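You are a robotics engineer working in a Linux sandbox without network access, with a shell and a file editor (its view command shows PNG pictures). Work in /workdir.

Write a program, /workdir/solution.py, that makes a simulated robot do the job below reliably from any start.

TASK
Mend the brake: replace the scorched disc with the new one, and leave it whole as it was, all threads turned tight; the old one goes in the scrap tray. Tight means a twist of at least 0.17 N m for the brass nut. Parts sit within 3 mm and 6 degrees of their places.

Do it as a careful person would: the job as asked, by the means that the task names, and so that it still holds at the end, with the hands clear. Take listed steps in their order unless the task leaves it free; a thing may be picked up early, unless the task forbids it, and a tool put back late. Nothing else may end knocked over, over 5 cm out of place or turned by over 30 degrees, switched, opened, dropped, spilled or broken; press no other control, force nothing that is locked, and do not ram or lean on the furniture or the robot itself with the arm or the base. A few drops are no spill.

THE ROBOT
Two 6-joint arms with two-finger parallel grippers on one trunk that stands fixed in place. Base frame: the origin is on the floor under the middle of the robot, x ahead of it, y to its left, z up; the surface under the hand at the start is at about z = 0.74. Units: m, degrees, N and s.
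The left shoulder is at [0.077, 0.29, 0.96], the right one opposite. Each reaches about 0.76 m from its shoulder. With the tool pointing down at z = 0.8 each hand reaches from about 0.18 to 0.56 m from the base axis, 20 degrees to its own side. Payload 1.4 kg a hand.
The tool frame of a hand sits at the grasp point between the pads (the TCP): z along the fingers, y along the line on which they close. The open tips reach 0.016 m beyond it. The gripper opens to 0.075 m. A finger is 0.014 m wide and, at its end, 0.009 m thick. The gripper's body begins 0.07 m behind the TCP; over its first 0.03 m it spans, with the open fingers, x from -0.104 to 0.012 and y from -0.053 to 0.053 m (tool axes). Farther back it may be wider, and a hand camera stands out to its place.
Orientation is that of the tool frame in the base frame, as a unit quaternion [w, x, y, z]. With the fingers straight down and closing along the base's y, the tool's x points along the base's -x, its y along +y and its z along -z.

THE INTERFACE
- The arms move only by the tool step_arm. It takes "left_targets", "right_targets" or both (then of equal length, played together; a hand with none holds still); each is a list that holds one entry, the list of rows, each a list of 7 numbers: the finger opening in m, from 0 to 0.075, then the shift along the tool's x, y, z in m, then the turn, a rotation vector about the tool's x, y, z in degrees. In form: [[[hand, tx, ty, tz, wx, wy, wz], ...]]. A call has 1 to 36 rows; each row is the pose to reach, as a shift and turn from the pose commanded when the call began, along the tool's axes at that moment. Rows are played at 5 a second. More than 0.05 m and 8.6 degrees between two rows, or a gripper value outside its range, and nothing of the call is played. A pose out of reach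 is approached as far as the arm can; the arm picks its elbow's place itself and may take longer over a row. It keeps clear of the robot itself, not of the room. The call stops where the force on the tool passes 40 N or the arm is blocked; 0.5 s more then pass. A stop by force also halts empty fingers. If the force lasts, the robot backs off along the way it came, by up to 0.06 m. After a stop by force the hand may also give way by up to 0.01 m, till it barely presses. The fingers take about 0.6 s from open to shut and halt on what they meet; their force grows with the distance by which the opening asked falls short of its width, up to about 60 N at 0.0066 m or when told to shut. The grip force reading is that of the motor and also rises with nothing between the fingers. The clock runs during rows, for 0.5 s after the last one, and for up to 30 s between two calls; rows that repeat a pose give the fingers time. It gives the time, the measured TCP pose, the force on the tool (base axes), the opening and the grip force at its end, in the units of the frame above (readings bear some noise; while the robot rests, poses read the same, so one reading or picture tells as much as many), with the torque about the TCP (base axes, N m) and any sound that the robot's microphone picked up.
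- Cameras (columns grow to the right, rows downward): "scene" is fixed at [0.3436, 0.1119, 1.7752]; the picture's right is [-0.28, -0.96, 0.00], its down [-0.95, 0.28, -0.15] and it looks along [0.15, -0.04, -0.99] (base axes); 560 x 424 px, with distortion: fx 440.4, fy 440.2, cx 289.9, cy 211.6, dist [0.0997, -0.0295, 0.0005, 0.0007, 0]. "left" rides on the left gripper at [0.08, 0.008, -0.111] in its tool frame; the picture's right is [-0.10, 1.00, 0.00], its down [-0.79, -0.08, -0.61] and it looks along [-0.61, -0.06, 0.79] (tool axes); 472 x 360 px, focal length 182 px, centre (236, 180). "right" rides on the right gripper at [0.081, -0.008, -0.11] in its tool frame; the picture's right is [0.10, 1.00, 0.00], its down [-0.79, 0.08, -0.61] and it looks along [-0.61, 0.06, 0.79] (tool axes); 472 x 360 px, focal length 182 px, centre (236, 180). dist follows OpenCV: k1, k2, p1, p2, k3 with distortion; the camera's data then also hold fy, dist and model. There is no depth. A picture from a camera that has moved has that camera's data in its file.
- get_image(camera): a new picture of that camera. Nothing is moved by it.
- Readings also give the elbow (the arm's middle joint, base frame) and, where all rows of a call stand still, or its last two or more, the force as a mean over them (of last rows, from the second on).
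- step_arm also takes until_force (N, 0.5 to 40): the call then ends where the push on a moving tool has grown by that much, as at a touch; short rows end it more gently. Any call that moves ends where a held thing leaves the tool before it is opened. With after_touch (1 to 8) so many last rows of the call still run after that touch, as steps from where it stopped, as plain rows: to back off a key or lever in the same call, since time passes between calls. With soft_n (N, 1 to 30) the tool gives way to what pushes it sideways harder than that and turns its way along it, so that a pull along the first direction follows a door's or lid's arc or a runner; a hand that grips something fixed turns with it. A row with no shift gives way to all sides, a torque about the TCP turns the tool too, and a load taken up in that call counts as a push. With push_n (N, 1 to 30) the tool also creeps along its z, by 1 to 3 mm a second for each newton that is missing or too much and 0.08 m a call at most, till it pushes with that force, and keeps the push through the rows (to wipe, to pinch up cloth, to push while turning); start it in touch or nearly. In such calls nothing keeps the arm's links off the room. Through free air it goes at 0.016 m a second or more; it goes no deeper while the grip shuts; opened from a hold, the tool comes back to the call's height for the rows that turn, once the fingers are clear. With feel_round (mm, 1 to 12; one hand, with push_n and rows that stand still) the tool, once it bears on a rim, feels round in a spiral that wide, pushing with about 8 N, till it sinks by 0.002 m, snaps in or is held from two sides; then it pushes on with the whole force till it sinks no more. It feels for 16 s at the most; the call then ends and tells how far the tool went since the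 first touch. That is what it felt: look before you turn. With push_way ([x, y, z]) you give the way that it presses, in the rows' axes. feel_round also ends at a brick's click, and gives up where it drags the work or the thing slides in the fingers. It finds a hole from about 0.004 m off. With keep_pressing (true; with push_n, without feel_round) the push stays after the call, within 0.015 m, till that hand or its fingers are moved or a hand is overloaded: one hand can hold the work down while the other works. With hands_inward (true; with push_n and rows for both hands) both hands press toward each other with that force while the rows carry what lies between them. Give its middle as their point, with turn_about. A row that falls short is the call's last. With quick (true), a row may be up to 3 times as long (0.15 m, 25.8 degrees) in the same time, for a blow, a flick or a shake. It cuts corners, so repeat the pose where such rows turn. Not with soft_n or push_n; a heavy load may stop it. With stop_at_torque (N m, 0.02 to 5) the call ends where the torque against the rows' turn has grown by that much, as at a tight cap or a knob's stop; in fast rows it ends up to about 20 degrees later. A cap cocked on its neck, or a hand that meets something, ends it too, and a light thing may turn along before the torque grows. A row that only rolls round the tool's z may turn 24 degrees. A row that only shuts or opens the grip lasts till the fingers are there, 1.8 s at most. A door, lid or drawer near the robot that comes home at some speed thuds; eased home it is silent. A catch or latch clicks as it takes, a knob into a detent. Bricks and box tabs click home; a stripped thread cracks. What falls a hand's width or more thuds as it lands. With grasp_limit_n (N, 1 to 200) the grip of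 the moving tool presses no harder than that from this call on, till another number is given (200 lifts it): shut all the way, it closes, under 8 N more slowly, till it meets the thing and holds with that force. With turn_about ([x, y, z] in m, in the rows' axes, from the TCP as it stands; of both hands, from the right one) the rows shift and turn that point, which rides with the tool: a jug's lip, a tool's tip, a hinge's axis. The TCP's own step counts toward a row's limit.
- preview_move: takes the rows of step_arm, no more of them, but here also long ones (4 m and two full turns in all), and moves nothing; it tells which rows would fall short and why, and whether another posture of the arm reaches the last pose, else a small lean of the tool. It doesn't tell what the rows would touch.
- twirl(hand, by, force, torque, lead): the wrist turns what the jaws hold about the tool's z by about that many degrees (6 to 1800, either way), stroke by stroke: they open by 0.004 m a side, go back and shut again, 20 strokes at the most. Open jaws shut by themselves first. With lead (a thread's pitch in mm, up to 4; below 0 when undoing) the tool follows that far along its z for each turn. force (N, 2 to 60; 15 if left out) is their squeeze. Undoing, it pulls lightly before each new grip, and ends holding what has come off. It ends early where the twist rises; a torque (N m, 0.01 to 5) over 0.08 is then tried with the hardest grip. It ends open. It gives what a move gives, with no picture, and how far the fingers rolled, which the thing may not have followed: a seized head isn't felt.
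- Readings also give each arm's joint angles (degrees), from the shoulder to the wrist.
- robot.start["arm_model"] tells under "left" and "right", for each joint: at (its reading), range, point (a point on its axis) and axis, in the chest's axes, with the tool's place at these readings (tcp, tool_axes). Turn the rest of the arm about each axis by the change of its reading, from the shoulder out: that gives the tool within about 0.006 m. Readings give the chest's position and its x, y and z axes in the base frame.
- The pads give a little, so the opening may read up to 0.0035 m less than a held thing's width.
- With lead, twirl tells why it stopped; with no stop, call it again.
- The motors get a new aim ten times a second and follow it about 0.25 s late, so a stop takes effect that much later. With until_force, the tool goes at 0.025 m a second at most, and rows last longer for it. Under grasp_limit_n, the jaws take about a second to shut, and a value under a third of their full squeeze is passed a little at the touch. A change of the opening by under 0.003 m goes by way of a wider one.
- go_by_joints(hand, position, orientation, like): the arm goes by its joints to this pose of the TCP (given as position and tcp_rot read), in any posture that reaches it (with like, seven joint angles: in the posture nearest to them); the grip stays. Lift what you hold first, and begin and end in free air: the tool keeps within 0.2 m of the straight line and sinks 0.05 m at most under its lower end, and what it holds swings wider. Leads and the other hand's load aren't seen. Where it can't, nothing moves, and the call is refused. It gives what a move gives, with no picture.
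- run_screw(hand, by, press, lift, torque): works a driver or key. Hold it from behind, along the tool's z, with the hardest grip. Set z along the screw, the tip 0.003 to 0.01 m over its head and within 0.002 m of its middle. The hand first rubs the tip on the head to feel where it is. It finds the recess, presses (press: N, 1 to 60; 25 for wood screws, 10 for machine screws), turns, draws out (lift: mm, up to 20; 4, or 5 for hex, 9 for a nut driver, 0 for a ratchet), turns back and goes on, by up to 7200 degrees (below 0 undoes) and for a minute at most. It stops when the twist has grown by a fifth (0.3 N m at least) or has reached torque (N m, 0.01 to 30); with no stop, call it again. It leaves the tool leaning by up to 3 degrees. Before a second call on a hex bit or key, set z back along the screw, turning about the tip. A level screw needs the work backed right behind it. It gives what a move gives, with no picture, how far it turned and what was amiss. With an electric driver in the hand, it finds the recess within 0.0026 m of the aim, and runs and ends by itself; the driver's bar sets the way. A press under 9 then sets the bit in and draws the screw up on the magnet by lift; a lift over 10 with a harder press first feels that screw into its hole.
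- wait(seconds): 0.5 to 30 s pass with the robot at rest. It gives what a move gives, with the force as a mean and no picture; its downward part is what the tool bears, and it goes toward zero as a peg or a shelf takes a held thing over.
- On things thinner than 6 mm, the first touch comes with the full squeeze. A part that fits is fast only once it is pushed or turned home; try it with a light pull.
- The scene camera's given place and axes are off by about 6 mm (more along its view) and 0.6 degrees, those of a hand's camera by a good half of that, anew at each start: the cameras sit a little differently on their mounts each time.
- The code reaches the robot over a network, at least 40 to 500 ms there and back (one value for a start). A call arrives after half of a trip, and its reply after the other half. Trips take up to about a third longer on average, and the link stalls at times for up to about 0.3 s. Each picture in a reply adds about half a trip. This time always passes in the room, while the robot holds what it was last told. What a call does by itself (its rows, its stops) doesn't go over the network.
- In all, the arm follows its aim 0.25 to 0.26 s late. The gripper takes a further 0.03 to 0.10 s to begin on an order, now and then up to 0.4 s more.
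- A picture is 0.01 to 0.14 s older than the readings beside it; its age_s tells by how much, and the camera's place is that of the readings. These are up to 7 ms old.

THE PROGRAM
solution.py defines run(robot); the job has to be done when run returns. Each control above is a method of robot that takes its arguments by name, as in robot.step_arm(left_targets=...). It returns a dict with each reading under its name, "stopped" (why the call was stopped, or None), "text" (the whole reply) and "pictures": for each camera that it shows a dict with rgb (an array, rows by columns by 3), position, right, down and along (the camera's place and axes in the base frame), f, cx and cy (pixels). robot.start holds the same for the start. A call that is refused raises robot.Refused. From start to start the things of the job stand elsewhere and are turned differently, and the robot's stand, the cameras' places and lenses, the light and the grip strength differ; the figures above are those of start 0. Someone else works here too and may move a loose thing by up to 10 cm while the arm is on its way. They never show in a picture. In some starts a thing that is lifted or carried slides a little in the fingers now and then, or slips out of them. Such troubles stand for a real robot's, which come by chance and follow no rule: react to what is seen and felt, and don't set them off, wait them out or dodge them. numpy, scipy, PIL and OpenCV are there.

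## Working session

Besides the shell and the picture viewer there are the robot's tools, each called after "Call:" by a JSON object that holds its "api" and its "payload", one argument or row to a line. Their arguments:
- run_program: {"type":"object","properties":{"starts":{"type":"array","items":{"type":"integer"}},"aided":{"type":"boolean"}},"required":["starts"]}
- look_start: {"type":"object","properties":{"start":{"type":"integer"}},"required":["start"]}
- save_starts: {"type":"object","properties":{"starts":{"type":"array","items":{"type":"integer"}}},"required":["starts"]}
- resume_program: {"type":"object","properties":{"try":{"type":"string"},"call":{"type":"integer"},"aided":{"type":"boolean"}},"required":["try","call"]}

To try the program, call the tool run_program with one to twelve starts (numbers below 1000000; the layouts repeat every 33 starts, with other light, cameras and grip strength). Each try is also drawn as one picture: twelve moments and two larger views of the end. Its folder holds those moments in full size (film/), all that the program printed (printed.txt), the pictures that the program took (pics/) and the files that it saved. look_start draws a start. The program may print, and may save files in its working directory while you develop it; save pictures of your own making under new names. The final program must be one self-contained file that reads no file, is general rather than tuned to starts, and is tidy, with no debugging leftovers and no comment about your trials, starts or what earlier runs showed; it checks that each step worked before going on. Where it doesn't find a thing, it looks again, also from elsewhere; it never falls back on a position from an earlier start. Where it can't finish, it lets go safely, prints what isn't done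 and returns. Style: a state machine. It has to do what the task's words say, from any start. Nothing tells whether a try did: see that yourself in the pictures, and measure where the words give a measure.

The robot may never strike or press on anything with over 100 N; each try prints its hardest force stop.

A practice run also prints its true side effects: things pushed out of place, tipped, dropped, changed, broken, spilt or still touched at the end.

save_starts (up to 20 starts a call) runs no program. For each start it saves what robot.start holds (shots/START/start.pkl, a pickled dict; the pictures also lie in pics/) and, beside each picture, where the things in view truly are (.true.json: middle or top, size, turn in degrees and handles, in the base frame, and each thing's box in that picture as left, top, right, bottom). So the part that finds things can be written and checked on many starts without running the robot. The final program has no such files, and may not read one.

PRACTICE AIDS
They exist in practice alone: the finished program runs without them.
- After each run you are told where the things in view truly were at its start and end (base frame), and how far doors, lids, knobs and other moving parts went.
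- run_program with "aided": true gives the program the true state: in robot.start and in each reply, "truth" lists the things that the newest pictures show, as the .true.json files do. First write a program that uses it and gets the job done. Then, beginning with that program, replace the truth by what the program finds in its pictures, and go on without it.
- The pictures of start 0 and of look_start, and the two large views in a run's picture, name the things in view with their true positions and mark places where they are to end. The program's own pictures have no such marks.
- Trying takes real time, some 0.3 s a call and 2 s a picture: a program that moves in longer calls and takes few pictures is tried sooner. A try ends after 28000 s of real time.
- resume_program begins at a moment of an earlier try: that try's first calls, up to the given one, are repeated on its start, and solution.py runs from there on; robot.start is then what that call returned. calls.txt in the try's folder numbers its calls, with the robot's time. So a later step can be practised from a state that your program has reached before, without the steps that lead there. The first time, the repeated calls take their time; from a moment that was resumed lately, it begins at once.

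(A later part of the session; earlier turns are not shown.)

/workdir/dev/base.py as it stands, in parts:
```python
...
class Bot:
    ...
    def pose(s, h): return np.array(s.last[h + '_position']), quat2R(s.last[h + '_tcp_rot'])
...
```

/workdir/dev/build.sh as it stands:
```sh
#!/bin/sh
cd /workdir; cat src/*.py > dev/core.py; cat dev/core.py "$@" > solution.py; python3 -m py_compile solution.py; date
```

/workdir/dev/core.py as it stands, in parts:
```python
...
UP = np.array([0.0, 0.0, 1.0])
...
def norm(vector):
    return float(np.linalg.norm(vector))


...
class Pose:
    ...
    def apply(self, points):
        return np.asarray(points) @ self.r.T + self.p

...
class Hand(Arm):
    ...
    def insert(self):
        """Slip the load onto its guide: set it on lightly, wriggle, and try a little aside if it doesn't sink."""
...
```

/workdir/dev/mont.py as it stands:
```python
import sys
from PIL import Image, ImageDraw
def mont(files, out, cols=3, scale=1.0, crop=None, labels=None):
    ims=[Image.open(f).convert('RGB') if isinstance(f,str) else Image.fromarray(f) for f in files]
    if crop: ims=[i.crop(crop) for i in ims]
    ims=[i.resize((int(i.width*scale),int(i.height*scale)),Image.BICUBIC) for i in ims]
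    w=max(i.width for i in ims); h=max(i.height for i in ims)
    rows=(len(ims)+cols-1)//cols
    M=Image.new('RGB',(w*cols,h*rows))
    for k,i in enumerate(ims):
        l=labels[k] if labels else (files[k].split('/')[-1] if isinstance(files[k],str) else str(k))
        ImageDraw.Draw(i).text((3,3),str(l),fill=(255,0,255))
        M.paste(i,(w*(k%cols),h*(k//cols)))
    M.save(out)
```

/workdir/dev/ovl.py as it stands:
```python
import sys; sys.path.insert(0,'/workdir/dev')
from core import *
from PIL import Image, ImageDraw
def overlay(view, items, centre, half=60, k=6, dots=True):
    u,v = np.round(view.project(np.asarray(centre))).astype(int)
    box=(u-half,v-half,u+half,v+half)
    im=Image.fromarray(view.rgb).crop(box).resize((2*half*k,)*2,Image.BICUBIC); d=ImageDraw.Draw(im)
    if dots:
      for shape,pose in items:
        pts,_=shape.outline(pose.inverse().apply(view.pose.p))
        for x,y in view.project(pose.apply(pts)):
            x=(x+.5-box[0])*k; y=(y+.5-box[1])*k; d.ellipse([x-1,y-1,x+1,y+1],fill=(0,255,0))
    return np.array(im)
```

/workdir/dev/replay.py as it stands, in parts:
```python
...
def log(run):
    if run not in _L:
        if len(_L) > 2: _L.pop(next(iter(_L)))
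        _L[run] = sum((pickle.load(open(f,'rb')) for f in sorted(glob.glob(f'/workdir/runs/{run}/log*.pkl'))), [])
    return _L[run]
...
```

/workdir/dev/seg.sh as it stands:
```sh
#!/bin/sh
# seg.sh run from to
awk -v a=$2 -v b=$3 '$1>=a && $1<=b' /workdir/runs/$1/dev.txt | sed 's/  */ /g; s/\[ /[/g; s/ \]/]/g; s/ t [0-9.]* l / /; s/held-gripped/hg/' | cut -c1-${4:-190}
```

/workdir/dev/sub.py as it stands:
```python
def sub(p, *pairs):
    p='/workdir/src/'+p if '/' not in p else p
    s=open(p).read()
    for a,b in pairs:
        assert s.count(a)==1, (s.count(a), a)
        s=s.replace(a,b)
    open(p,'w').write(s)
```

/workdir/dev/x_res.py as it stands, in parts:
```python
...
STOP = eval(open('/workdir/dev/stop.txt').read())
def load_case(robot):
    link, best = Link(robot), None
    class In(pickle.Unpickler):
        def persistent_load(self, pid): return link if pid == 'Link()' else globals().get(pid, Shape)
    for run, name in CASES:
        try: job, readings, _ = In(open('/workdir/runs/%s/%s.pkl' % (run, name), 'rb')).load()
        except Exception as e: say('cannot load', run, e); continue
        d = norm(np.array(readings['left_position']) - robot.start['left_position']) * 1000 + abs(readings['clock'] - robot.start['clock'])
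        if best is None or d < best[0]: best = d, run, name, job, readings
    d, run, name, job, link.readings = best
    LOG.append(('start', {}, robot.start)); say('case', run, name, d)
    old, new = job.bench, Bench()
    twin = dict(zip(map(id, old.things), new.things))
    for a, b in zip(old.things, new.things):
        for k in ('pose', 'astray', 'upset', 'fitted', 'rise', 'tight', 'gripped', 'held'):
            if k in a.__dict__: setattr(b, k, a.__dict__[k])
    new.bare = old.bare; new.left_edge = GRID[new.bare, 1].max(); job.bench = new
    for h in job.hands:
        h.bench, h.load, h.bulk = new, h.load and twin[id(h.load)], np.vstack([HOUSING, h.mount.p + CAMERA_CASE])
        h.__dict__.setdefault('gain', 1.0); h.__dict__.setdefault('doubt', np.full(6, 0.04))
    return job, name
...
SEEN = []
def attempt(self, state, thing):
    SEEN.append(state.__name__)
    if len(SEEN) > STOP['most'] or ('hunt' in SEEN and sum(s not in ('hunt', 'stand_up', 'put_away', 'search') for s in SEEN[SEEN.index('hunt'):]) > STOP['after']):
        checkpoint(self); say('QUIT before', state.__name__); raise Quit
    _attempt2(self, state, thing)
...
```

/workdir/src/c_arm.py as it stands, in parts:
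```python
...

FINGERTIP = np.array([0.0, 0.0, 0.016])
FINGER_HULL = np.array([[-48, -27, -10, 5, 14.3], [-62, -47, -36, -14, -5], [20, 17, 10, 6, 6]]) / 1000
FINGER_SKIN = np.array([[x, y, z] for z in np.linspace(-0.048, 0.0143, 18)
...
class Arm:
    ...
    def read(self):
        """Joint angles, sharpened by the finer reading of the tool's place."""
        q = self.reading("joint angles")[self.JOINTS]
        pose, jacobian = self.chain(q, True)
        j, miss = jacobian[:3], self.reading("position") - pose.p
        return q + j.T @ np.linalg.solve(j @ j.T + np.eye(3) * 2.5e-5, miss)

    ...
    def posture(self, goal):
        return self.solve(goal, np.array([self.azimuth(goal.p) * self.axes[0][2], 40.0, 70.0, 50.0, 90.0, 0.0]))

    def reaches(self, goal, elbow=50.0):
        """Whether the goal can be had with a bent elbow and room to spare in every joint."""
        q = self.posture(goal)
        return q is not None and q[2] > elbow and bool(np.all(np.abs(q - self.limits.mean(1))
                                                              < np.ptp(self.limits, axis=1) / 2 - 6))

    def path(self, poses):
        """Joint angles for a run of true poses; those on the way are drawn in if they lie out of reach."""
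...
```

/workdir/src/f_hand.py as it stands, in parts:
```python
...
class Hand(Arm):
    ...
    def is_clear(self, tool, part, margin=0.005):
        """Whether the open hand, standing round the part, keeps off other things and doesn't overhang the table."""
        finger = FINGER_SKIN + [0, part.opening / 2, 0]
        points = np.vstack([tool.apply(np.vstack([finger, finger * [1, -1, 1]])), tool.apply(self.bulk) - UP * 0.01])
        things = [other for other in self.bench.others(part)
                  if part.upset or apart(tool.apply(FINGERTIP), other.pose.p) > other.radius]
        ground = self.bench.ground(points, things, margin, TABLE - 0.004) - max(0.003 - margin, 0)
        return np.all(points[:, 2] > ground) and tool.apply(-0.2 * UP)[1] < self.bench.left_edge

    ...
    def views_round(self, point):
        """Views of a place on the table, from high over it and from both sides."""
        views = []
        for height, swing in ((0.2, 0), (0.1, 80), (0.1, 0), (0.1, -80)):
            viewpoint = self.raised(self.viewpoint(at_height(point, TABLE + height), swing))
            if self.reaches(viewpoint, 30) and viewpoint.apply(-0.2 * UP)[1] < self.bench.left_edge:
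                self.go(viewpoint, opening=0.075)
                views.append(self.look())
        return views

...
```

```bash
cd /workdir/dev; python3 - <<'E'
from sub import sub
sub('c_arm.py', ('''        """Whether the goal can be had with a bent elbow and room to spare in every joint."""
        q = self.posture(goal)
        return q is not None and q[2] > elbow and bool(np.all(np.abs(q - self.limits.mean(1))
                                                              < np.ptp(self.limits, axis=1) / 2 - 6))
''', '''        """Whether the goal can be had clear of the trunk, with a bent elbow and room to spare in every joint."""
        q = self.posture(goal)
        if q is None or q[2] < elbow or norm(goal.apply(WRIST)[:2]) < 0.225:
            return False
        return bool(np.all((q > self.limits[:, 0] + 6) & (q < self.limits[:, 1] - 6)))
'''), ('''FINGERTIP = np.array([0.0, 0.0, 0.016])
''', '''FINGERTIP, WRIST = np.array([0.0, 0.0, 0.016]), np.array([0.0, 0.0, -0.2])
'''))
sub('f_hand.py', ('tool.apply(-0.2 * UP)[1]', 'tool.apply(WRIST)[1]'), ('viewpoint.apply(-0.2 * UP)[1]', 'viewpoint.apply(WRIST)[1]'))
E
cd ..; dev/build.sh dev/log.py; cd dev; export OMP_NUM_THREADS=1; sed -n 1,200p mock.py | head -120
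```

```text
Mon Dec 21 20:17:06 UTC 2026
"""Offline logic check: ideal arms with friction, ideal vision, simple contacts."""
import sys, os, pickle, importlib.util, numpy as np, time
sys.path.insert(0, '/workdir/dev'); from lay import truth
spec = importlib.util.spec_from_file_location('sol', os.environ.get('SOL', '/workdir/solution.py')); os.makedirs('/tmp/mock', exist_ok=True); os.chdir('/tmp/mock')
S = importlib.util.module_from_spec(spec); sys.modules['sol'] = S; spec.loader.exec_module(S)
from sol import UP, TABLE, Pose, standing, apart, wrap, norm
rng = np.random.default_rng(0)
class W: pass
class Obj:
    def __init__(s, name, shape, paint, pose, width=0, height=0, sym=0): s.__dict__.update(locals()); s.rise = None
def world(n):
    T = {t['name']: t for t in truth(n)}
    P = lambda name, dy: standing(S.at_height(np.array(T[name]['centre']), TABLE), T[name]['yaw'] + dy)
    B = P('brake body', 90); at = lambda p: B @ Pose(p)
    W.brake, W.tray = Obj('brake', None, 'any', B, sym=120), Obj('tray', S.TRAY, 'yellow', P('scrap tray', 0), sym=90)
    W.parts = [Obj('new', S.DISC, 'green', P('new disc', 90), .056, .009, 60), Obj('old', S.SCORCHED, 'dark', at(UP * .03), .056, .009, 0),
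               Obj('collar', S.COLLAR, 'red', at(UP * .039), .026, .01), Obj('plate', S.PLATE, 'any', at(UP * .039), .04, .018, 120)]
    for st in S.STUDS: o = Obj('nut', S.NUT, 'yellow', at(st + UP * .045), .024, .026); o.rise = 0; W.parts.append(o)
    W.all = [W.brake, W.tray] + W.parts
def fit(self, shape, guess, spread, pivot, reaches=None):
    if not shape.solids: return .6, guess
    c = [o for o in W.all if o.shape is shape] or [W.brake]; o = min(c, key=lambda o: norm(o.pose.p - guess.p))
    d = wrap(o.pose.yaw() - guess.yaw(), o.sym) if o.sym else 0
    if norm(o.pose.p - guess.p) > .015 or abs(d) > 12: return .2, guess
    return .6, standing(o.pose.p + rng.normal(size=3) * .0002, guess.yaw() + d)
def spots(self, paint, radius, height):
    out = []
    for o in W.all:
        u = self.project(o.pose.p); r = {'tray': .051, 'brake': .041, 'plate': .04}.get(o.name, o.width * .425)
        if o.paint == paint and abs(r - radius) < .004 and o.pose.p[2] < .75 and 20 < u[0] < 450 and 10 < u[1] < 300: out.append(S.at_height(o.pose.p + rng.normal(size=3) * .003, TABLE))
    return out
def bare(self, view, near=None):
    G = S.GRID; b = W.brake.pose.p; m = (G[..., 0] > b[0] - .15) & (G[..., 0] < b[0] + .2) & (G[..., 1] < b[1] + .38)
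    for o in W.all:
        if o.pose.p[2] < .75: m &= np.hypot(G[..., 0] - o.pose.p[0], G[..., 1] - o.pose.p[1]) > {'tray': .07, 'brake': .06, 'plate': .047}.get(o.name, o.width / 2)
    self.bare = m
S.save = S.checkpoint = lambda *a: None
S.View.fit, S.View.spots, S.Bench.note_bare_table = fit, spots, bare
def support(o):
    p = o.pose.p
    if apart(p, W.brake.pose.p) < .06: return TABLE + {'new': .03, 'old': .03, 'collar': .039, 'plate': .039, 'nut': .051}[o.name]
    return TABLE + (.004 if apart(p, W.tray.pose.p) < .05 else 0)
def push(a, z):
    q = a.q.copy()
    for _ in range(4):
        T, J = a.chain(q, True); d = J[2] / a.STIFFNESS; q = q + d * (z - T.p[2]) / (J[2] @ d)
    return q
class Robot:
    class Refused(Exception): pass
    def __init__(s, n):
        s.start = pickle.load(open(f'/workdir/shots/{n}/start.pkl', 'rb')); s.o = dict(s.start); s.calls = s.pics = 0
        s.arms = {h: S.Arm(S.Link(s), h) for h in ('left', 'right')}; s.C = {h: a.chain(a.q) for h, a in s.arms.items()}; s.held = {h: None for h in s.arms}; s.pitches = set()
    def step_arm(s, **kw):
        o = dict(s.o); o['tq'] = 0; o['text'] = ''; o['stopped'] = None; s.calls += 1
        for h, a in s.arms.items():
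            if h + '_targets' not in kw: continue
            rows = np.array(kw[h + '_targets'][0]); assert len(rows) <= 36; C = s.C[h]; last = C; k = 3 if kw.get('quick') else 1; F = 0
            for r in rows:
                P = C @ Pose(r[1:4], S.turn(r[4:])); d = last.step_to(P); assert norm(d[:3]) < .05 * k and norm(d[3:]) < 8.6 * k and 0 <= r[0] <= .075; last = P
                T0 = a.chain(a.q); tip = T0.apply(S.FINGERTIP)
                if r[0] > .01: s.held[h] = None
                elif not s.held[h]:
                    c = [x for x in W.parts if apart(x.pose.p, tip) < .008 and -.001 < tip[2] - x.pose.p[2] < x.height]
                    if c: x = max(c, key=lambda x: x.pose.p[2]); s.held[h] = x, T0.inverse() @ x.pose; s.pitches.add((h[0], x.name, round(180 - T0.tilt())))
                    else: print('   MISSED GRIP', tip)
                qc = a.solve(P, a.command); assert qc is not None, P.p
                a.command = qc; a.q = np.clip(a.q, qc - a.friction(qc), qc + a.friction(qc)); T = a.chain(a.q); F = 0
                if s.held[h]:
                    x, rel = s.held[h]; x.pose = T @ rel; dy = wrap(T.yaw() - T0.yaw())
                    if x.name == 'nut' and x.rise is None and dy < -2 and apart(x.pose.p, W.brake.pose.p) < .06 and x.pose.p[2] < .7915: x.rise = .006
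                    if x.rise is not None:
                        x.rise += dy / 360e3
                        if x.rise < 0: x.rise = 0; o['stopped'] = 'torque' if 'stop_at_torque' in kw else None; o['tq'] = .3
                        if x.rise > .006: x.rise = None
                    dz = max(0, support(x) - x.pose.p[2]) if x.rise is None else TABLE + .045 + x.rise - x.pose.p[2]
                    if dz: F = dz * 700 - 3; a.q = push(a, T.p[2] + dz); x.pose = a.chain(a.q) @ rel
                    if x.rise is not None: x.pose = W.brake.pose @ Pose(min(S.STUDS, key=lambda st: apart(W.brake.pose.apply(st), x.pose.p)) + UP * (.045 + x.rise))
                    if x.name == 'collar' and F > 8: o['text'] = 'heard: click'
                if o['stopped']: last = a.chain(a.q); a.command = a.q; break
            s.C[h] = last; q = np.zeros(7); q[a.JOINTS] = a.q
            o[h + '_joint angles'] = list(q); o[h + '_position'] = list(a.chain(a.q).p); o[h + '_opening'] = s.held[h][0].width - .0015 if s.held[h] else rows[-1][0]; o['clock'] = round(o['clock'] + .7 + .2 * len(rows), 1)
            o[h + '_wrist_force'] = [0, 0, F]; o[h + '_moment'] = [0, 0, o['tq']]
        s.o = o; return o
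    def get_image(s, camera): s.pics += 1; return {'text': '', 'pictures': s.start['pictures']}
for n in map(int, sys.argv[1:]):
    world(n); t = time.time(); R = Robot(n); print('start', n, end=' '); S.run(R)
    print('   clock', R.o['clock'], 'calls', R.calls, 'pics', R.pics, 'cpu %.0f' % (time.time() - t), sorted(R.pitches), flush=True)
```

```bash
cd /workdir; dev/build.sh; cp solution.py /tmp/clean.py; cd dev; export OMP_NUM_THREADS=1; sed -i 's/^S.save = S.checkpoint/S.save = S.checkpoint/' mock.py; (SOL=/tmp/clean.py python3 mock.py $(seq 0 16) > /tmp/m1.txt 2>&1 &) ; SOL=/tmp/clean.py python3 mock.py $(seq 17 32) > /tmp/m2.txt 2>&1; sleep 30; cat /tmp/m1.txt /tmp/m2.txt | grep -v "^   clock" | grep -v "mended" | cut -c1-200; cat /tmp/m1.txt /tmp/m2.txt | grep -c mended; awk 'length>120' /tmp/clean.py
```

```text
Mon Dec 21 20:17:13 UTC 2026
33
```

```bash
cd /workdir; python3 - <<'E'
s=open('dev/x_res.py').read()
s=s.replace("        h.__dict__.setdefault('gain', 1.0)","        h.limits = h.limits.clip(h.FOLDED[:, :1], h.FOLDED[:, 1:])\n        h.__dict__.setdefault('gain', 1.0)")
s=s.replace("if len(SEEN) > STOP['most'] or ('hunt' in SEEN and","if len(SEEN) > STOP['most'] or ('hunt' in SEEN and STOP['after'] >= 0 and")
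open('dev/x_res.py','w').write(s)
E
echo "[('025_start302','ck_168')]" > dev/cases.txt; dev/build.sh dev/log.py dev/x_res.py
```

```text
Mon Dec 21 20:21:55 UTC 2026
```

Call:
{"api": "resume_program", "payload": {
  "try": "025_start302",
  "call": 168,
  "aided": true
}}

```text
start 302: the program ran to its end; ended at 480 s after 28 calls; force stops 0; side effects: none; picture: runs/027_start302/film.png
truly, at the start (base frame, m): new disc middle [0.402, 0.104, 0.744], turned -139.0 degrees; end plate middle [0.455, 0.21, 0.788], turned -90.0 degrees; brass nut middle [0.494, 0.21, 0.798], turned -90.0 degrees; brass nut middle [0.436, 0.244, 0.798], turned -90.0 degrees; brass nut middle [0.436, 0.176, 0.798], turned -90.0 degrees; scrap tray top [0.42, -0.038, 0.744], turned -107.0 degrees; brake body middle [0.455, 0.21, 0.767], turned -90.0 degrees; scrap tray middle [0.42, -0.038, 0.754], turned -107.0 degrees; steel cycloid disc middle [0.384, -0.349, 0.744], turned -55.0 degrees; output flange middle [0.485, -0.33, 0.769], turned -80.0 degrees
truly, at the end (base frame, m): new disc middle [0.402, 0.104, 0.744], turned -139.0 degrees; end plate middle [0.455, 0.21, 0.788], turned -90.0 degrees; brass nut middle [0.494, 0.21, 0.798], turned -90.0 degrees; brass nut middle [0.364, 0.327, 0.753], turned -31.0 degrees; brass nut middle [0.425, 0.337, 0.753], turned -19.0 degrees; scrap tray top [0.42, -0.038, 0.744], turned -107.0 degrees; brake body middle [0.455, 0.21, 0.767], turned -90.0 degrees; bronze cycloid disc middle [0.385, -0.449, 0.744], turned -75.0 degrees; steel cycloid disc middle [0.384, -0.349, 0.744], turned -55.0 degrees; eccentric cam middle [0.475, -0.46, 0.744], turned -50.0 degrees; eccentric cam middle [0.475,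 -0.4, 0.744], turned 20.0 degrees; output flange middle [0.485, -0.33, 0.769], turned -80.0 degrees; reducer base middle [0.445, -0.6, 0.761], turned -90.0 degrees; scrap tray middle [0.42, -0.038, 0.754], turned -107.0 degrees; brake leaflet middle [0.749, 0.13, 0.873], turned -73.0 degrees; reducer cover middle [0.59, -0.42, 0.75], turned -86.0 degrees
stand_up: the fingers do not hold the nut
```

```bash
cd /workdir; for r in runs/027*; do echo $r; grep -E "=====|!!!!!|hunt nut|regain|stance|landing|>>|QUIT" $r/dev.txt | cut -c1-150 | head -50; done
```

```text
runs/027_start302
0 ===== stand_up nut real 472
0  stance left [-47.  48.] awk 89
0  stance left [-47.  48.] awk 89
2  stance left [-47.  48.] awk 89
9 !!!!! stand_up: the fingers do not hold the nut
12 ===== hunt nut real 491
20  hunt nut True 4 views 336 fits [0.85 0.85 0.85 0.85 0.85 0.86] 362.9 327.4 737.2 y0.0 t1.0
28  hunt nut True 4 views 336 fits [0.81 0.81 0.81 0.81 0.81 0.82] 362.8 327.7 736.9 y0.0 t0.9
28  regain nut upset False fitted False
28 QUIT before unscrew
```

```bash
cd /workdir; dev/seg.sh 027_start302 0 14 190
```

```text
0 case 025_start302 ck_168 3.1280109889280556
0 ===== stand_up nut real 472
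0 stance left [-47. 48.] awk 89
0 stance left [-47. 48.] awk 89
1 take<pass_on [307.8 321.5 786.2] y-46 [-2. -1. -0.8 -0.1 0.6 0.5] F [0.4, -0.9, 2.3] Mz 0.0 op 0.0362 0.0 
2 truth D 402 104 744 y-139 | P 455 210 788 y-90 | N 494 210 798 y-90 | N 364 327 753 y-31 | N 425 337 753 y-19 | O 455 210 774 y-90 | B 455 210 767 y-90 | T 420 -38 754 y-107
2 see nut FAILED q [0.09 0.15 0.11 0.27 0.26 0.38 0.39] 316.4 314.9 764.8 y0.0 t178.3
2 stance left [-47. 48.] awk 89
3 take<pass_on [308.6 321.8 769.2] y-46 [-1.3 -0.8 0.2 0. 0.4 0.3] F [-0.6, 0.3, 2.6] Mz 0.03 op 0.0362 0.0 
4 see nut FAILED q [0.26 0.27 0.27 0.19 0.16 0.26 0.26] 316.4 314.9 764.8 y0.0 t178.3
5 take<pass_on [308.4 322.1 755.4] y-46 [-1.5 -0.5 -1.5 -0.1 0.6 0.2] F [-0.7, 0.0, 3.7] Mz 0.06 op 0.0359 0.1 
6 trim<take [311.5 323.6 758.8] y-46 [1.6 1.1 1.9 0.4 -0.5 0.2] F [1.2, 1.4, -2.6] Mz 0.02 op 0.0361 0.0 
7 trim<take [311.7 323.5 756.9] y-47 [1.8 1. -0. 0.1 -0. 0.1] F [-1.6, -0.9, 2.5] Mz 0.0 op 0.0361 0.1 
8 see nut FAILED q [0.32 0.42 0.41 0.52 0.46 0.37 0.37] 316.4 314.9 764.8 y0.0 t178.3
9 grip<take<pass_on [311. 323.5 755.9] y-46 F [-0.5, -2.5, 1.7] Mz 0.05 op 0.0 17.1 
9 !!!!! stand_up: the fingers do not hold the nut
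10 grip<recover<attempt [311. 323.6 755.9] y-46 F [-1.7, -1.7, 1.7] Mz 0.02 op 0.0 16.6 
11 grip<let_go<recover [311.1 323.5 756.] y-46 F [-1.0, -1.4, 1.4] Mz -0.03 op 0.036 0.1 
12 withdraw<recover [312.6 323.6 842.] y-46 [1.6 0.1 1.3 0.3 -0.5 -0.] F [-0.2, -1.8, -2.7] Mz 0.05 op 0.036 0.1 
12 ===== hunt nut real 491
13 views_round<hunt [313.5 317.2 956.1] y4 [0.2 1.4 -1.2 -0.2 0.3 0.5] F [-3.2, 0.9, -1.9] Mz -0.04 op 0.075 0.0 
```

```bash
cd /workdir; cat > dev/t_v.py <<'E'
import sys; sys.path.insert(0,'/workdir/dev')
from replay import *
run = sys.argv[1]; L = log(run); ii = [int(a) for a in sys.argv[2:]]
mont([list(L[i][2]['pictures'].values())[0]['rgb'] for i in ii], '/workdir/dev/o.png', cols=min(3,len(ii)), scale=1.0 if len(ii)>2 else 1.4, labels=ii)
E
python3 dev/t_v.py 027_start302 2 4 7
```

```text
Traceback (most recent call last):
  File "/workdir/dev/t_v.py", line 4, in <module>
    mont([list(L[i][2]['pictures'].values())[0]['rgb'] for i in ii], '/workdir/dev/o.png', cols=min(3,len(ii)), scale=1.0 if len(ii)>2 else 1.4, labels=ii)
          ~~~~~~~~~~~~~~~~~~~~~~~~~~~~~~~~~~^^^
IndexError: list index out of range
```

View /workdir/dev/o.png

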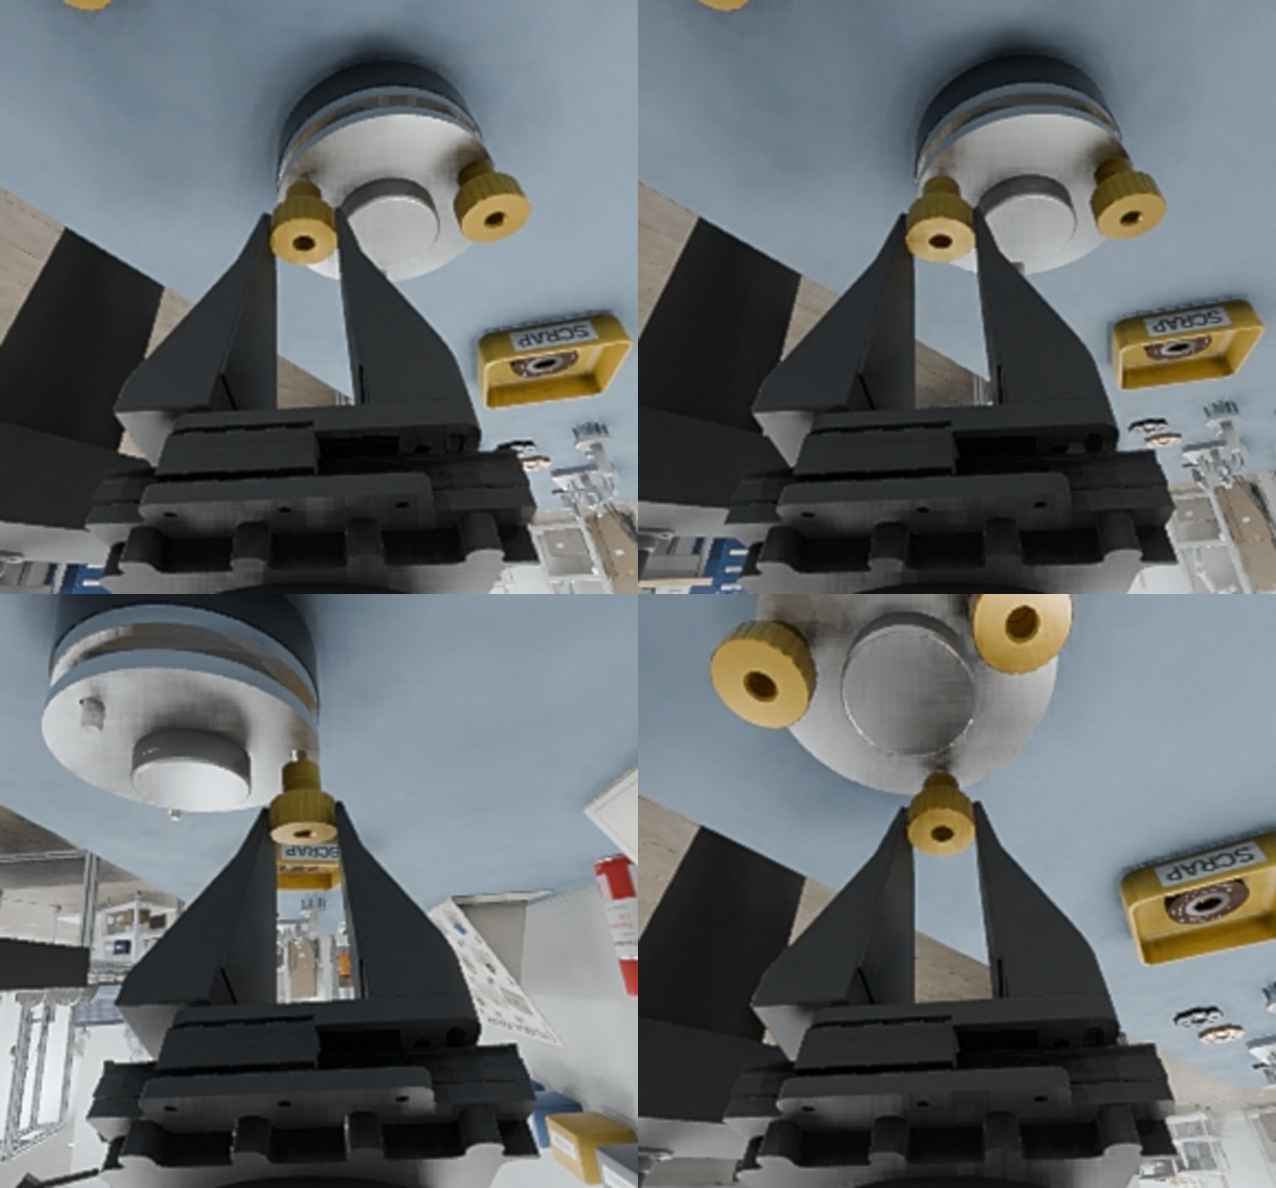

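```bash
cd /workdir; cp -r src src_bak_2035; dev/build.sh dev/log.py; cat > dev/sum.sh <<'E'
#!/bin/sh
# sum.sh runprefix : troubles and notable events of each try
for r in /workdir/runs/$1*; do echo "## $(basename $r)"; grep -E "!!!!!|>>| hunt [a-z ]* (True|False)|FAILED|regain" $r/dev.txt | grep -v -E "heard: |The brake is mended|torque grew|stops so far: [0-9]*, the hardest at [0-9]* N$|>> step_arm stopped in row" | sed 's/  */ /g; s/; the commanded pose.*//; s/the left arm was stopped: //' | cut -c1-${2:-150} | head -${3:-16}; done
E
```

```text
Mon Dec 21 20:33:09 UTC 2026
```

Call:
{"api": "run_program", "payload": {
  "starts": [310,311,312,313,314,315,316,317,318,319,320,321],
  "aided": true
}}

```text
start 310: the program ran to its end; ended at 1767 s after 662 calls; force stops 0; side effects: none; picture: runs/028_start310/film.png
truly, at the start (base frame, m): new disc middle [0.446, 0.166, 0.744], turned -5.0 degrees; end plate middle [0.555, 0.16, 0.788], turned -90.0 degrees; brass nut middle [0.594, 0.16, 0.798], turned -90.0 degrees; brass nut middle [0.536, 0.194, 0.798], turned -90.0 degrees; brass nut middle [0.536, 0.126, 0.798], turned -90.0 degrees; scrap tray top [0.498, -0.026, 0.744], turned 106.0 degrees; scrap tray middle [0.498, -0.026, 0.754], turned 106.0 degrees; brake body middle [0.555, 0.16, 0.767], turned -90.0 degrees; door lever middle [0.189, 0.622, 1.021], turned to -0.0 degrees (shut 0.0, open 40.0)
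truly, at the end (base frame, m): end plate middle [0.556, 0.16, 0.788], turned -94.0 degrees; brass nut middle [0.595, 0.158, 0.798], turned -94.0 degrees; brass nut middle [0.539, 0.195, 0.798], turned 18.0 degrees; brass nut middle [0.534, 0.128, 0.798], turned -47.0 degrees; scorched disc middle [0.498, -0.024, 0.748], turned -66.0 degrees; scrap tray top [0.498, -0.026, 0.744], turned 106.0 degrees; door lever middle [0.189, 0.622, 1.021], turned to -0.0 degrees (shut 0.0, open 40.0); steel cycloid disc middle [0.484, -0.399, 0.744], turned -55.0 degrees; bronze cycloid disc middle [0.485, -0.499, 0.744], turned -75.0 degrees; brake body middle [0.556, 0.16, 0.767], turned -94.0 degrees; output flange middle [0.585, -0.38, 0.769], turned -80.0 degrees; eccentric cam middle [0.575, -0.45, 0.744], turned 20.0 degrees; eccentric cam middle [0.575, -0.51, 0.744], turned -50.0 degrees
truly, parts that move: door lever turns from 0 (shut) to 40 (open) degrees: -0 at the start, -0 to -0 on the way, -0 at the end
The brake is mended.

start 311: the program ran to its end; ended at 1535 s after 669 calls; force stops 0; side effects: none; picture: runs/028_start311/film.png
truly, at the start (base frame, m): new disc middle [0.423, 0.061, 0.744], turned -16.0 degrees; end plate middle [0.405, 0.16, 0.788], turned -90.0 degrees; brass nut middle [0.444, 0.16, 0.798], turned -90.0 degrees; brass nut middle [0.386, 0.194, 0.798], turned -90.0 degrees; brass nut middle [0.386, 0.126, 0.798], turned -90.0 degrees; scrap tray top [0.401, -0.108, 0.744], turned -148.0 degrees; brake body middle [0.405, 0.16, 0.767], turned -90.0 degrees; scrap tray middle [0.401, -0.108, 0.754], turned -148.0 degrees; brake leaflet middle [0.721, 0.246, 0.873], turned -78.0 degrees; steel cycloid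 disc middle [0.334, -0.399, 0.744], turned -55.0 degrees; output flange middle [0.435, -0.38, 0.769], turned -80.0 degrees
truly, at the end (base frame, m): end plate middle [0.404, 0.161, 0.788], turned -91.0 degrees; brass nut middle [0.444, 0.16, 0.798], turned 22.0 degrees; brass nut middle [0.386, 0.194, 0.798], turned 14.0 degrees; brass nut middle [0.385, 0.127, 0.798], turned 24.0 degrees; scorched disc middle [0.405, -0.107, 0.748], turned -81.0 degrees; scrap tray top [0.401, -0.108, 0.744], turned -148.0 degrees; steel cycloid disc middle [0.334, -0.399, 0.744], turned -55.0 degrees; bronze cycloid disc middle [0.335, -0.499, 0.744], turned -75.0 degrees; brake body middle [0.405, 0.16, 0.767], turned -91.0 degrees; output flange middle [0.435, -0.38, 0.769], turned -80.0 degrees; eccentric cam middle [0.425, -0.45, 0.744], turned 20.0 degrees; eccentric cam middle [0.425, -0.51, 0.744], turned -50.0 degrees; reducer base middle [0.395, -0.65, 0.761], turned -90.0 degrees; reducer cover middle [0.54, -0.47, 0.75], turned -86.0 degrees; ball bearing middle [0.525, -0.61, 0.745], turned 180.0 degrees; scrap tray middle [0.401, -0.108, 0.754], turned -148.0 degrees
unscrew: the left arm was stopped: stopped in row 10 (left hand): the held thing left the tool; the commanded pose is now the measured one
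unscrew: the left arm was stopped: stopped in row 19 (left hand): the held thing left the tool; the commanded pose is now the measured one
take_off: the left arm was stopped: stopped in row 10 (left hand): the held thing left the tool; the commanded pose is now the measured one
The brake is mended.

start 312: the program ran to its end; ended at 1472 s after 636 calls; force stops 0; side effects: none; picture: runs/028_start312/film.png
truly, at the start (base frame, m): new disc middle [0.283, 0.126, 0.744], turned -157.0 degrees; end plate middle [0.405, 0.16, 0.788], turned -90.0 degrees; brass nut middle [0.444, 0.16, 0.798], turned -90.0 degrees; brass nut middle [0.386, 0.194, 0.798], turned -90.0 degrees; brass nut middle [0.386, 0.126, 0.798], turned -90.0 degrees; scrap tray top [0.371, -0.053, 0.744], turned -69.0 degrees; brake body middle [0.405, 0.16, 0.767], turned -90.0 degrees; scrap tray middle [0.371, -0.053, 0.754], turned -69.0 degrees
truly, at the end (base frame, m): end plate middle [0.405, 0.16, 0.788], turned -91.0 degrees; brass nut middle [0.444, 0.16, 0.798], turned -136.0 degrees; brass nut middle [0.386, 0.195, 0.798], turned 18.0 degrees; brass nut middle [0.385, 0.127, 0.798], turned 19.0 degrees; scorched disc middle [0.374, -0.051, 0.748], turned -80.0 degrees; scrap tray top [0.371, -0.054, 0.744], turned -69.0 degrees; steel cycloid disc middle [0.334, -0.399, 0.744], turned -55.0 degrees; bronze cycloid disc middle [0.335, -0.499, 0.744], turned -75.0 degrees; brake body middle [0.405, 0.16, 0.767], turned -91.0 degrees; output flange middle [0.435, -0.38, 0.769], turned -80.0 degrees; eccentric cam middle [0.425, -0.45, 0.744], turned 20.0 degrees; eccentric cam middle [0.425, -0.51, 0.744], turned -50.0 degrees; reducer base middle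 [0.395, -0.65, 0.761], turned -90.0 degrees; reducer cover middle [0.54, -0.47, 0.75], turned -86.0 degrees; door lever middle [0.039, 0.622, 1.021], turned to -0.0 degrees (shut 0.0, open 40.0); ball bearing middle [0.525, -0.61, 0.745], turned 180.0 degrees
truly, parts that move: door lever turns from 0 (shut) to 40 (open) degrees: -0 at the start, -0 to -0 on the way, -0 at the end
start: the nut is not where it was
The brake is mended.

start 313: the program ran to its end; ended at 2135 s after 786 calls; force stops 0; side effects: none; picture: runs/028_start313/film.png
truly, at the start (base frame, m): new disc middle [0.64, 0.056, 0.744], turned -151.0 degrees; end plate middle [0.555, 0.16, 0.788], turned -90.0 degrees; brass nut middle [0.594, 0.16, 0.798], turned -90.0 degrees; brass nut middle [0.536, 0.194, 0.798], turned -90.0 degrees; brass nut middle [0.536, 0.126, 0.798], turned -90.0 degrees; scrap tray top [0.541, -0.152, 0.744], turned -72.0 degrees; brake body middle [0.555, 0.16, 0.767], turned -90.0 degrees; scrap tray middle [0.541, -0.152, 0.754], turned -72.0 degrees; door lever middle [0.189, 0.622, 1.021], turned to -0.0 degrees (shut 0.0, open 40.0)
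truly, at the end (base frame, m): end plate middle [0.557, 0.16, 0.788], turned -94.0 degrees; brass nut middle [0.596, 0.157, 0.798], turned -80.0 degrees; brass nut middle [0.54, 0.195, 0.798], turned 7.0 degrees; brass nut middle [0.535, 0.128, 0.798], turned -40.0 degrees; scorched disc middle [0.542, -0.153, 0.748], turned -93.0 degrees; scrap tray top [0.541, -0.152, 0.744], turned -72.0 degrees; door lever middle [0.189, 0.622, 1.021], turned to -0.0 degrees (shut 0.0, open 40.0); steel cycloid disc middle [0.484, -0.399, 0.744], turned -55.0 degrees; bronze cycloid disc middle [0.485, -0.499, 0.744], turned -75.0 degrees; brake body middle [0.557, 0.16, 0.767], turned -94.0 degrees; output flange middle [0.585, -0.38, 0.769], turned -80.0 degrees; eccentric cam middle [0.575, -0.51, 0.744], turned -50.0 degrees
truly, parts that move: door lever turns from 0 (shut) to 40 (open) degrees: -0 at the start, -0 to -0 on the way, -0 at the end
run_down: the fingers do not come round the nut
The brake is mended.

start 314: the program ran to its end; ended at 1777 s after 705 calls; force stops 0; side effects: none; picture: runs/028_start314/film.png
truly, at the start (base frame, m): new disc middle [0.575, -0.056, 0.744], turned -121.0 degrees; end plate middle [0.505, 0.11, 0.788], turned -90.0 degrees; brass nut middle [0.544, 0.11, 0.798], turned -90.0 degrees; brass nut middle [0.486, 0.144, 0.798], turned -90.0 degrees; brass nut middle [0.486, 0.076, 0.798], turned -90.0 degrees; scrap tray top [0.637, -0.186, 0.744], turned -79.0 degrees; brake body middle [0.505, 0.11, 0.767], turned -90.0 degrees; scrap tray middle [0.637, -0.186, 0.754], turned -79.0 degrees; steel cycloid disc middle [0.434, -0.449, 0.744], turned -55.0 degrees; output flange middle [0.535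, -0.43, 0.769], turned -80.0 degrees
truly, at the end (base frame, m): end plate middle [0.506, 0.111, 0.788], turned -91.0 degrees; brass nut middle [0.545, 0.109, 0.798], turned -57.0 degrees; brass nut middle [0.488, 0.145, 0.798], turned 25.0 degrees; brass nut middle [0.486, 0.077, 0.798], turned 17.0 degrees; scorched disc middle [0.637, -0.187, 0.748], turned -101.0 degrees; scrap tray top [0.637, -0.186, 0.744], turned -79.0 degrees; steel cycloid disc middle [0.434, -0.449, 0.744], turned -55.0 degrees; bronze cycloid disc middle [0.435, -0.549, 0.744], turned -75.0 degrees; output flange middle [0.535, -0.43, 0.769], turned -80.0 degrees; eccentric cam middle [0.525, -0.5, 0.744], turned 20.0 degrees; brake body middle [0.506, 0.11, 0.767], turned -91.0 degrees; eccentric cam middle [0.525, -0.56, 0.744], turned -50.0 degrees
truly, parts that move: door lever turns from 0 (shut) to 40 (open) degrees: -0 at the start, -0 to -0 on the way, -0 at the end
fit: the new disc cannot be taken where it is
The brake is mended.

start 315: the program ran to its end; ended at 1715 s after 669 calls; force stops 0; side effects: none; picture: runs/028_start315/film.png
truly, at the start (base frame, m): new disc middle [0.586, 0.032, 0.744], turned -54.0 degrees; end plate middle [0.555, 0.16, 0.788], turned -90.0 degrees; brass nut middle [0.594, 0.16, 0.798], turned -90.0 degrees; brass nut middle [0.536, 0.194, 0.798], turned -90.0 degrees; brass nut middle [0.536, 0.126, 0.798], turned -90.0 degrees; scrap tray top [0.501, -0.12, 0.744], turned -87.0 degrees; brake body middle [0.555, 0.16, 0.767], turned -90.0 degrees; scrap tray middle [0.501, -0.12, 0.754], turned -87.0 degrees
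truly, at the end (base frame, m): end plate middle [0.555, 0.161, 0.788], turned -94.0 degrees; brass nut middle [0.594, 0.159, 0.798], turned -83.0 degrees; brass nut middle [0.538, 0.196, 0.798], turned 9.0 degrees; brass nut middle [0.533, 0.129, 0.798], turned 19.0 degrees; scorched disc middle [0.505, -0.117, 0.748], turned -78.0 degrees; scrap tray top [0.501, -0.12, 0.744], turned -87.0 degrees; bronze cycloid disc middle [0.485, -0.499, 0.744], turned -75.0 degrees; brake body middle [0.555, 0.161, 0.767], turned -94.0 degrees; output flange middle [0.585, -0.38, 0.769], turned -80.0 degrees; eccentric cam middle [0.575, -0.51, 0.744], turned -50.0 degrees
The brake is mended.

start 316: the program ran to its end; ended at 1543 s after 640 calls; force stops 0; side effects: none; picture: runs/028_start316/film.png
truly, at the start (base frame, m): new disc middle [0.412, -0.106, 0.744], turned -99.0 degrees; end plate middle [0.505, 0.16, 0.788], turned -90.0 degrees; brass nut middle [0.544, 0.16, 0.798], turned -90.0 degrees; brass nut middle [0.486, 0.194, 0.798], turned -90.0 degrees; brass nut middle [0.486, 0.126, 0.798], turned -90.0 degrees; scrap tray top [0.538, -0.068, 0.744], turned 28.0 degrees; brake body middle [0.505, 0.16, 0.767], turned -90.0 degrees; scrap tray middle [0.538, -0.068, 0.754], turned 28.0 degrees; door lever middle [0.139, 0.622, 1.021], turned to -0.0 degrees (shut 0.0, open 40.0); steel cycloid disc middle [0.434, -0.399, 0.744], turned -55.0 degrees
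truly, at the end (base frame, m): end plate middle [0.504, 0.161, 0.788], turned -91.0 degrees; brass nut middle [0.543, 0.16, 0.798], turned 20.0 degrees; brass nut middle [0.486, 0.195, 0.798], turned 19.0 degrees; brass nut middle [0.484, 0.127, 0.798], turned 36.0 degrees; scorched disc middle [0.539, -0.065, 0.748], turned -71.0 degrees; scrap tray top [0.538, -0.068, 0.744], turned 28.0 degrees; steel cycloid disc middle [0.434, -0.399, 0.744], turned -55.0 degrees; bronze cycloid disc middle [0.435, -0.499, 0.744], turned -75.0 degrees; brake body middle [0.504, 0.161, 0.767], turned -91.0 degrees; output flange middle [0.535, -0.38, 0.769], turned -80.0 degrees; eccentric cam middle [0.525, -0.45, 0.744], turned 20.0 degrees; eccentric cam middle [0.525, -0.51, 0.744], turned -50.0 degrees; reducer base middle [0.495, -0.65, 0.761], turned -90.0 degrees
truly, parts that move: door lever turns from 0 (shut) to 40 (open) degrees: -0 at the start, -0 to -0 on the way, -0 at the end
unscrew: the left arm was stopped: stopped in row 20 (left hand): the held thing left the tool; the commanded pose is now the measured one
The brake is mended.

start 317: the program ran to its end; ended at 1873 s after 699 calls; force stops 0; side effects: none; picture: runs/028_start317/film.png
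truly, at the start (base frame, m): new disc middle [0.456, -0.04, 0.744], turned 156.0 degrees; end plate middle [0.505, 0.11, 0.788], turned -90.0 degrees; brass nut middle [0.544, 0.11, 0.798], turned -90.0 degrees; brass nut middle [0.485, 0.144, 0.798], turned -90.0 degrees; brass nut middle [0.485, 0.076, 0.798], turned -90.0 degrees; scrap tray top [0.495, -0.186, 0.744], turned -118.0 degrees; brake body middle [0.505, 0.11, 0.767], turned -90.0 degrees; scrap tray middle [0.495, -0.186, 0.754], turned -118.0 degrees
truly, at the end (base frame, m): end plate middle [0.507, 0.111, 0.788], turned -94.0 degrees; brass nut middle [0.545, 0.108, 0.798], turned -62.0 degrees; brass nut middle [0.489, 0.146, 0.798], turned 28.0 degrees; brass nut middle [0.485, 0.078, 0.798], turned 24.0 degrees; scorched disc middle [0.494, -0.187, 0.748], turned -102.0 degrees; scrap tray top [0.495, -0.186, 0.744], turned -118.0 degrees; steel cycloid disc middle [0.434, -0.449, 0.744], turned -55.0 degrees; bronze cycloid disc middle [0.435, -0.549, 0.744], turned -75.0 degrees; output flange middle [0.535, -0.43, 0.769], turned -80.0 degrees; brake body middle [0.506, 0.111, 0.767], turned -93.0 degrees; eccentric cam middle [0.525, -0.5, 0.744], turned 20.0 degrees; eccentric cam middle [0.525, -0.56, 0.744], turned -50.0 degrees; scrap tray middle [0.495, -0.186, 0.754], turned -118.0 degrees
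truly, parts that move: door lever turns from 0 (shut) to 40 (open) degrees: -0 at the start, -0 to -0 on the way, -0 at the end
take_off: the left arm was stopped: stopped in row 16 (left hand): the held thing left the tool; the commanded pose is now the measured one
The brake is mended.

start 318: the program ran to its end; ended at 1665 s after 735 calls; force stops 0; side effects: none; picture: runs/028_start318/film.png
truly, at the start (base frame, m): new disc middle [0.522, 0.043, 0.744], turned -167.0 degrees; end plate middle [0.455, 0.21, 0.788], turned -90.0 degrees; brass nut middle [0.494, 0.21, 0.798], turned -90.0 degrees; brass nut middle [0.436, 0.244, 0.798], turned -90.0 degrees; brass nut middle [0.436, 0.176, 0.798], turned -90.0 degrees; scrap tray top [0.479, -0.109, 0.744], turned -84.0 degrees; brake body middle [0.455, 0.21, 0.767], turned -90.0 degrees; scrap tray middle [0.479, -0.109, 0.754], turned -84.0 degrees; steel cycloid disc middle [0.384, -0.349, 0.744], turned -55.0 degrees; output flange middle [0.485, -0.33, 0.769], turned -80.0 degrees
truly, at the end (base frame, m): end plate middle [0.455, 0.21, 0.788], turned -90.0 degrees; brass nut middle [0.494, 0.21, 0.798], turned 17.0 degrees; brass nut middle [0.436, 0.244, 0.798], turned 17.0 degrees; brass nut middle [0.435, 0.176, 0.798], turned -10.0 degrees; scorched disc middle [0.479, -0.11, 0.748], turned -164.0 degrees; scrap tray top [0.479, -0.11, 0.744], turned -84.0 degrees; bronze cycloid disc middle [0.385, -0.449, 0.744], turned -75.0 degrees; steel cycloid disc middle [0.384, -0.349, 0.744], turned -55.0 degrees; brake body middle [0.455, 0.21, 0.767], turned -90.0 degrees; eccentric cam middle [0.475, -0.4, 0.744], turned 20.0 degrees; eccentric cam middle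 [0.475, -0.46, 0.744], turned -50.0 degrees; output flange middle [0.485, -0.33, 0.769], turned -80.0 degrees; reducer base middle [0.445, -0.6, 0.761], turned -90.0 degrees; reducer cover middle [0.59, -0.42, 0.75], turned -86.0 degrees; ball bearing middle [0.575, -0.56, 0.745], turned 180.0 degrees
unscrew: the left arm was stopped: stopped in row 10 (left hand): the held thing left the tool; the commanded pose is now the measured one
stand_up: the left arm was stopped: stopped in row 10 (left hand): the held thing left the tool; the commanded pose is now the measured one
scrap: the left arm was stopped: stopped in row 7 (left hand): the held thing left the tool; the commanded pose is now the measured one
The brake is mended.

start 319: the program ran to its end; ended at 1439 s after 597 calls; force stops 0; side effects: none; picture: runs/028_start319/film.png
truly, at the start (base frame, m): new disc middle [0.308, 0.044, 0.744], turned -37.0 degrees; end plate middle [0.405, 0.16, 0.788], turned -90.0 degrees; brass nut middle [0.444, 0.16, 0.798], turned -90.0 degrees; brass nut middle [0.386, 0.194, 0.798], turned -90.0 degrees; brass nut middle [0.386, 0.126, 0.798], turned -90.0 degrees; scrap tray top [0.463, -0.08, 0.744], turned -86.0 degrees; scrap tray middle [0.463, -0.08, 0.754], turned -86.0 degrees; brake body middle [0.405, 0.16, 0.767], turned -90.0 degrees; output flange middle [0.435, -0.38, 0.769], turned -80.0 degrees; steel cycloid disc middle [0.334, -0.399, 0.744], turned -55.0 degrees; brake leaflet middle [0.685, 0.278, 0.873], turned -108.0 degrees
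truly, at the end (base frame, m): end plate middle [0.405, 0.161, 0.788], turned -90.0 degrees; brass nut middle [0.444, 0.16, 0.798], turned 27.0 degrees; brass nut middle [0.385, 0.194, 0.798], turned 24.0 degrees; brass nut middle [0.385, 0.126, 0.798], turned 16.0 degrees; scorched disc middle [0.468, -0.08, 0.748], turned -74.0 degrees; scrap tray top [0.463, -0.08, 0.744], turned -86.0 degrees; steel cycloid disc middle [0.334, -0.399, 0.744], turned -55.0 degrees; bronze cycloid disc middle [0.335, -0.499, 0.744], turned -75.0 degrees; output flange middle [0.435, -0.38, 0.769], turned -80.0 degrees; brake body middle [0.405, 0.16, 0.767], turned -90.0 degrees; eccentric cam middle [0.425, -0.45, 0.744], turned 20.0 degrees; eccentric cam middle [0.425, -0.51, 0.744], turned -50.0 degrees; reducer base middle [0.395, -0.65, 0.761], turned -90.0 degrees; reducer cover middle [0.54, -0.47, 0.75], turned -86.0 degrees; ball bearing middle [0.525, -0.61, 0.745], turned 180.0 degrees; brake leaflet middle [0.685, 0.278, 0.873], turned -108.0 degrees
The brake is mended.

start 320: the program ran to its end; ended at 1996 s after 800 calls; force stops 0; side effects: none; picture: runs/028_start320/film.png
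truly, at the start (base frame, m): new disc middle [0.475, -0.017, 0.744], turned -156.0 degrees; end plate middle [0.555, 0.11, 0.788], turned -90.0 degrees; brass nut middle [0.594, 0.11, 0.798], turned -90.0 degrees; brass nut middle [0.536, 0.144, 0.798], turned -90.0 degrees; brass nut middle [0.536, 0.076, 0.798], turned -90.0 degrees; scrap tray top [0.582, -0.203, 0.744], turned -82.0 degrees; brake body middle [0.555, 0.11, 0.767], turned -90.0 degrees; scrap tray middle [0.582, -0.203, 0.754], turned -82.0 degrees
truly, at the end (base frame, m): end plate middle [0.556, 0.111, 0.788], turned -91.0 degrees; brass nut middle [0.595, 0.11, 0.798], turned -86.0 degrees; brass nut middle [0.537, 0.145, 0.798], turned 19.0 degrees; brass nut middle [0.536, 0.077, 0.798], turned -51.0 degrees; scorched disc middle [0.583, -0.204, 0.748], turned -100.0 degrees; scrap tray top [0.582, -0.203, 0.744], turned -82.0 degrees; steel cycloid disc middle [0.484, -0.449, 0.744], turned -55.0 degrees; bronze cycloid disc middle [0.485, -0.549, 0.744], turned -75.0 degrees; output flange middle [0.585, -0.43, 0.769], turned -80.0 degrees; brake body middle [0.556, 0.111, 0.767], turned -91.0 degrees; eccentric cam middle [0.575, -0.5, 0.744], turned 20.0 degrees; eccentric cam middle [0.575, -0.56, 0.744], turned -50.0 degrees
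run_down: the fingers do not come round the nut
The brake is mended.

start 321: the program ran to its end; ended at 1680 s after 690 calls; force stops 0; side effects: none; picture: runs/028_start321/film.png
truly, at the start (base frame, m): new disc middle [0.693, 0.056, 0.744], turned -101.0 degrees; end plate middle [0.505, 0.11, 0.788], turned -90.0 degrees; brass nut middle [0.544, 0.11, 0.798], turned -90.0 degrees; brass nut middle [0.486, 0.144, 0.798], turned -90.0 degrees; brass nut middle [0.486, 0.076, 0.798], turned -90.0 degrees; scrap tray top [0.62, -0.067, 0.744], turned -103.0 degrees; brake body middle [0.505, 0.11, 0.767], turned -90.0 degrees
truly, at the end (base frame, m): end plate middle [0.505, 0.111, 0.788], turned -91.0 degrees; brass nut middle [0.544, 0.11, 0.798], turned -51.0 degrees; brass nut middle [0.486, 0.145, 0.798], turned 24.0 degrees; brass nut middle [0.485, 0.077, 0.798], turned 19.0 degrees; scorched disc middle [0.619, -0.069, 0.748], turned -90.0 degrees; scrap tray top [0.62, -0.069, 0.744], turned -102.0 degrees; steel cycloid disc middle [0.434, -0.449, 0.744], turned -55.0 degrees; bronze cycloid disc middle [0.435, -0.549, 0.744], turned -75.0 degrees; brake body middle [0.505, 0.111, 0.767], turned -91.0 degrees; output flange middle [0.535, -0.43, 0.769], turned -80.0 degrees; eccentric cam middle [0.525, -0.5, 0.744], turned 20.0 degrees; eccentric cam middle [0.525, -0.56, 0.744], turned -50.0 degrees
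truly, parts that move: door lever turns from 0 (shut) to 40 (open) degrees: -0 at the start, -0 to -0 on the way, -0 at the end
The brake is mended.
```

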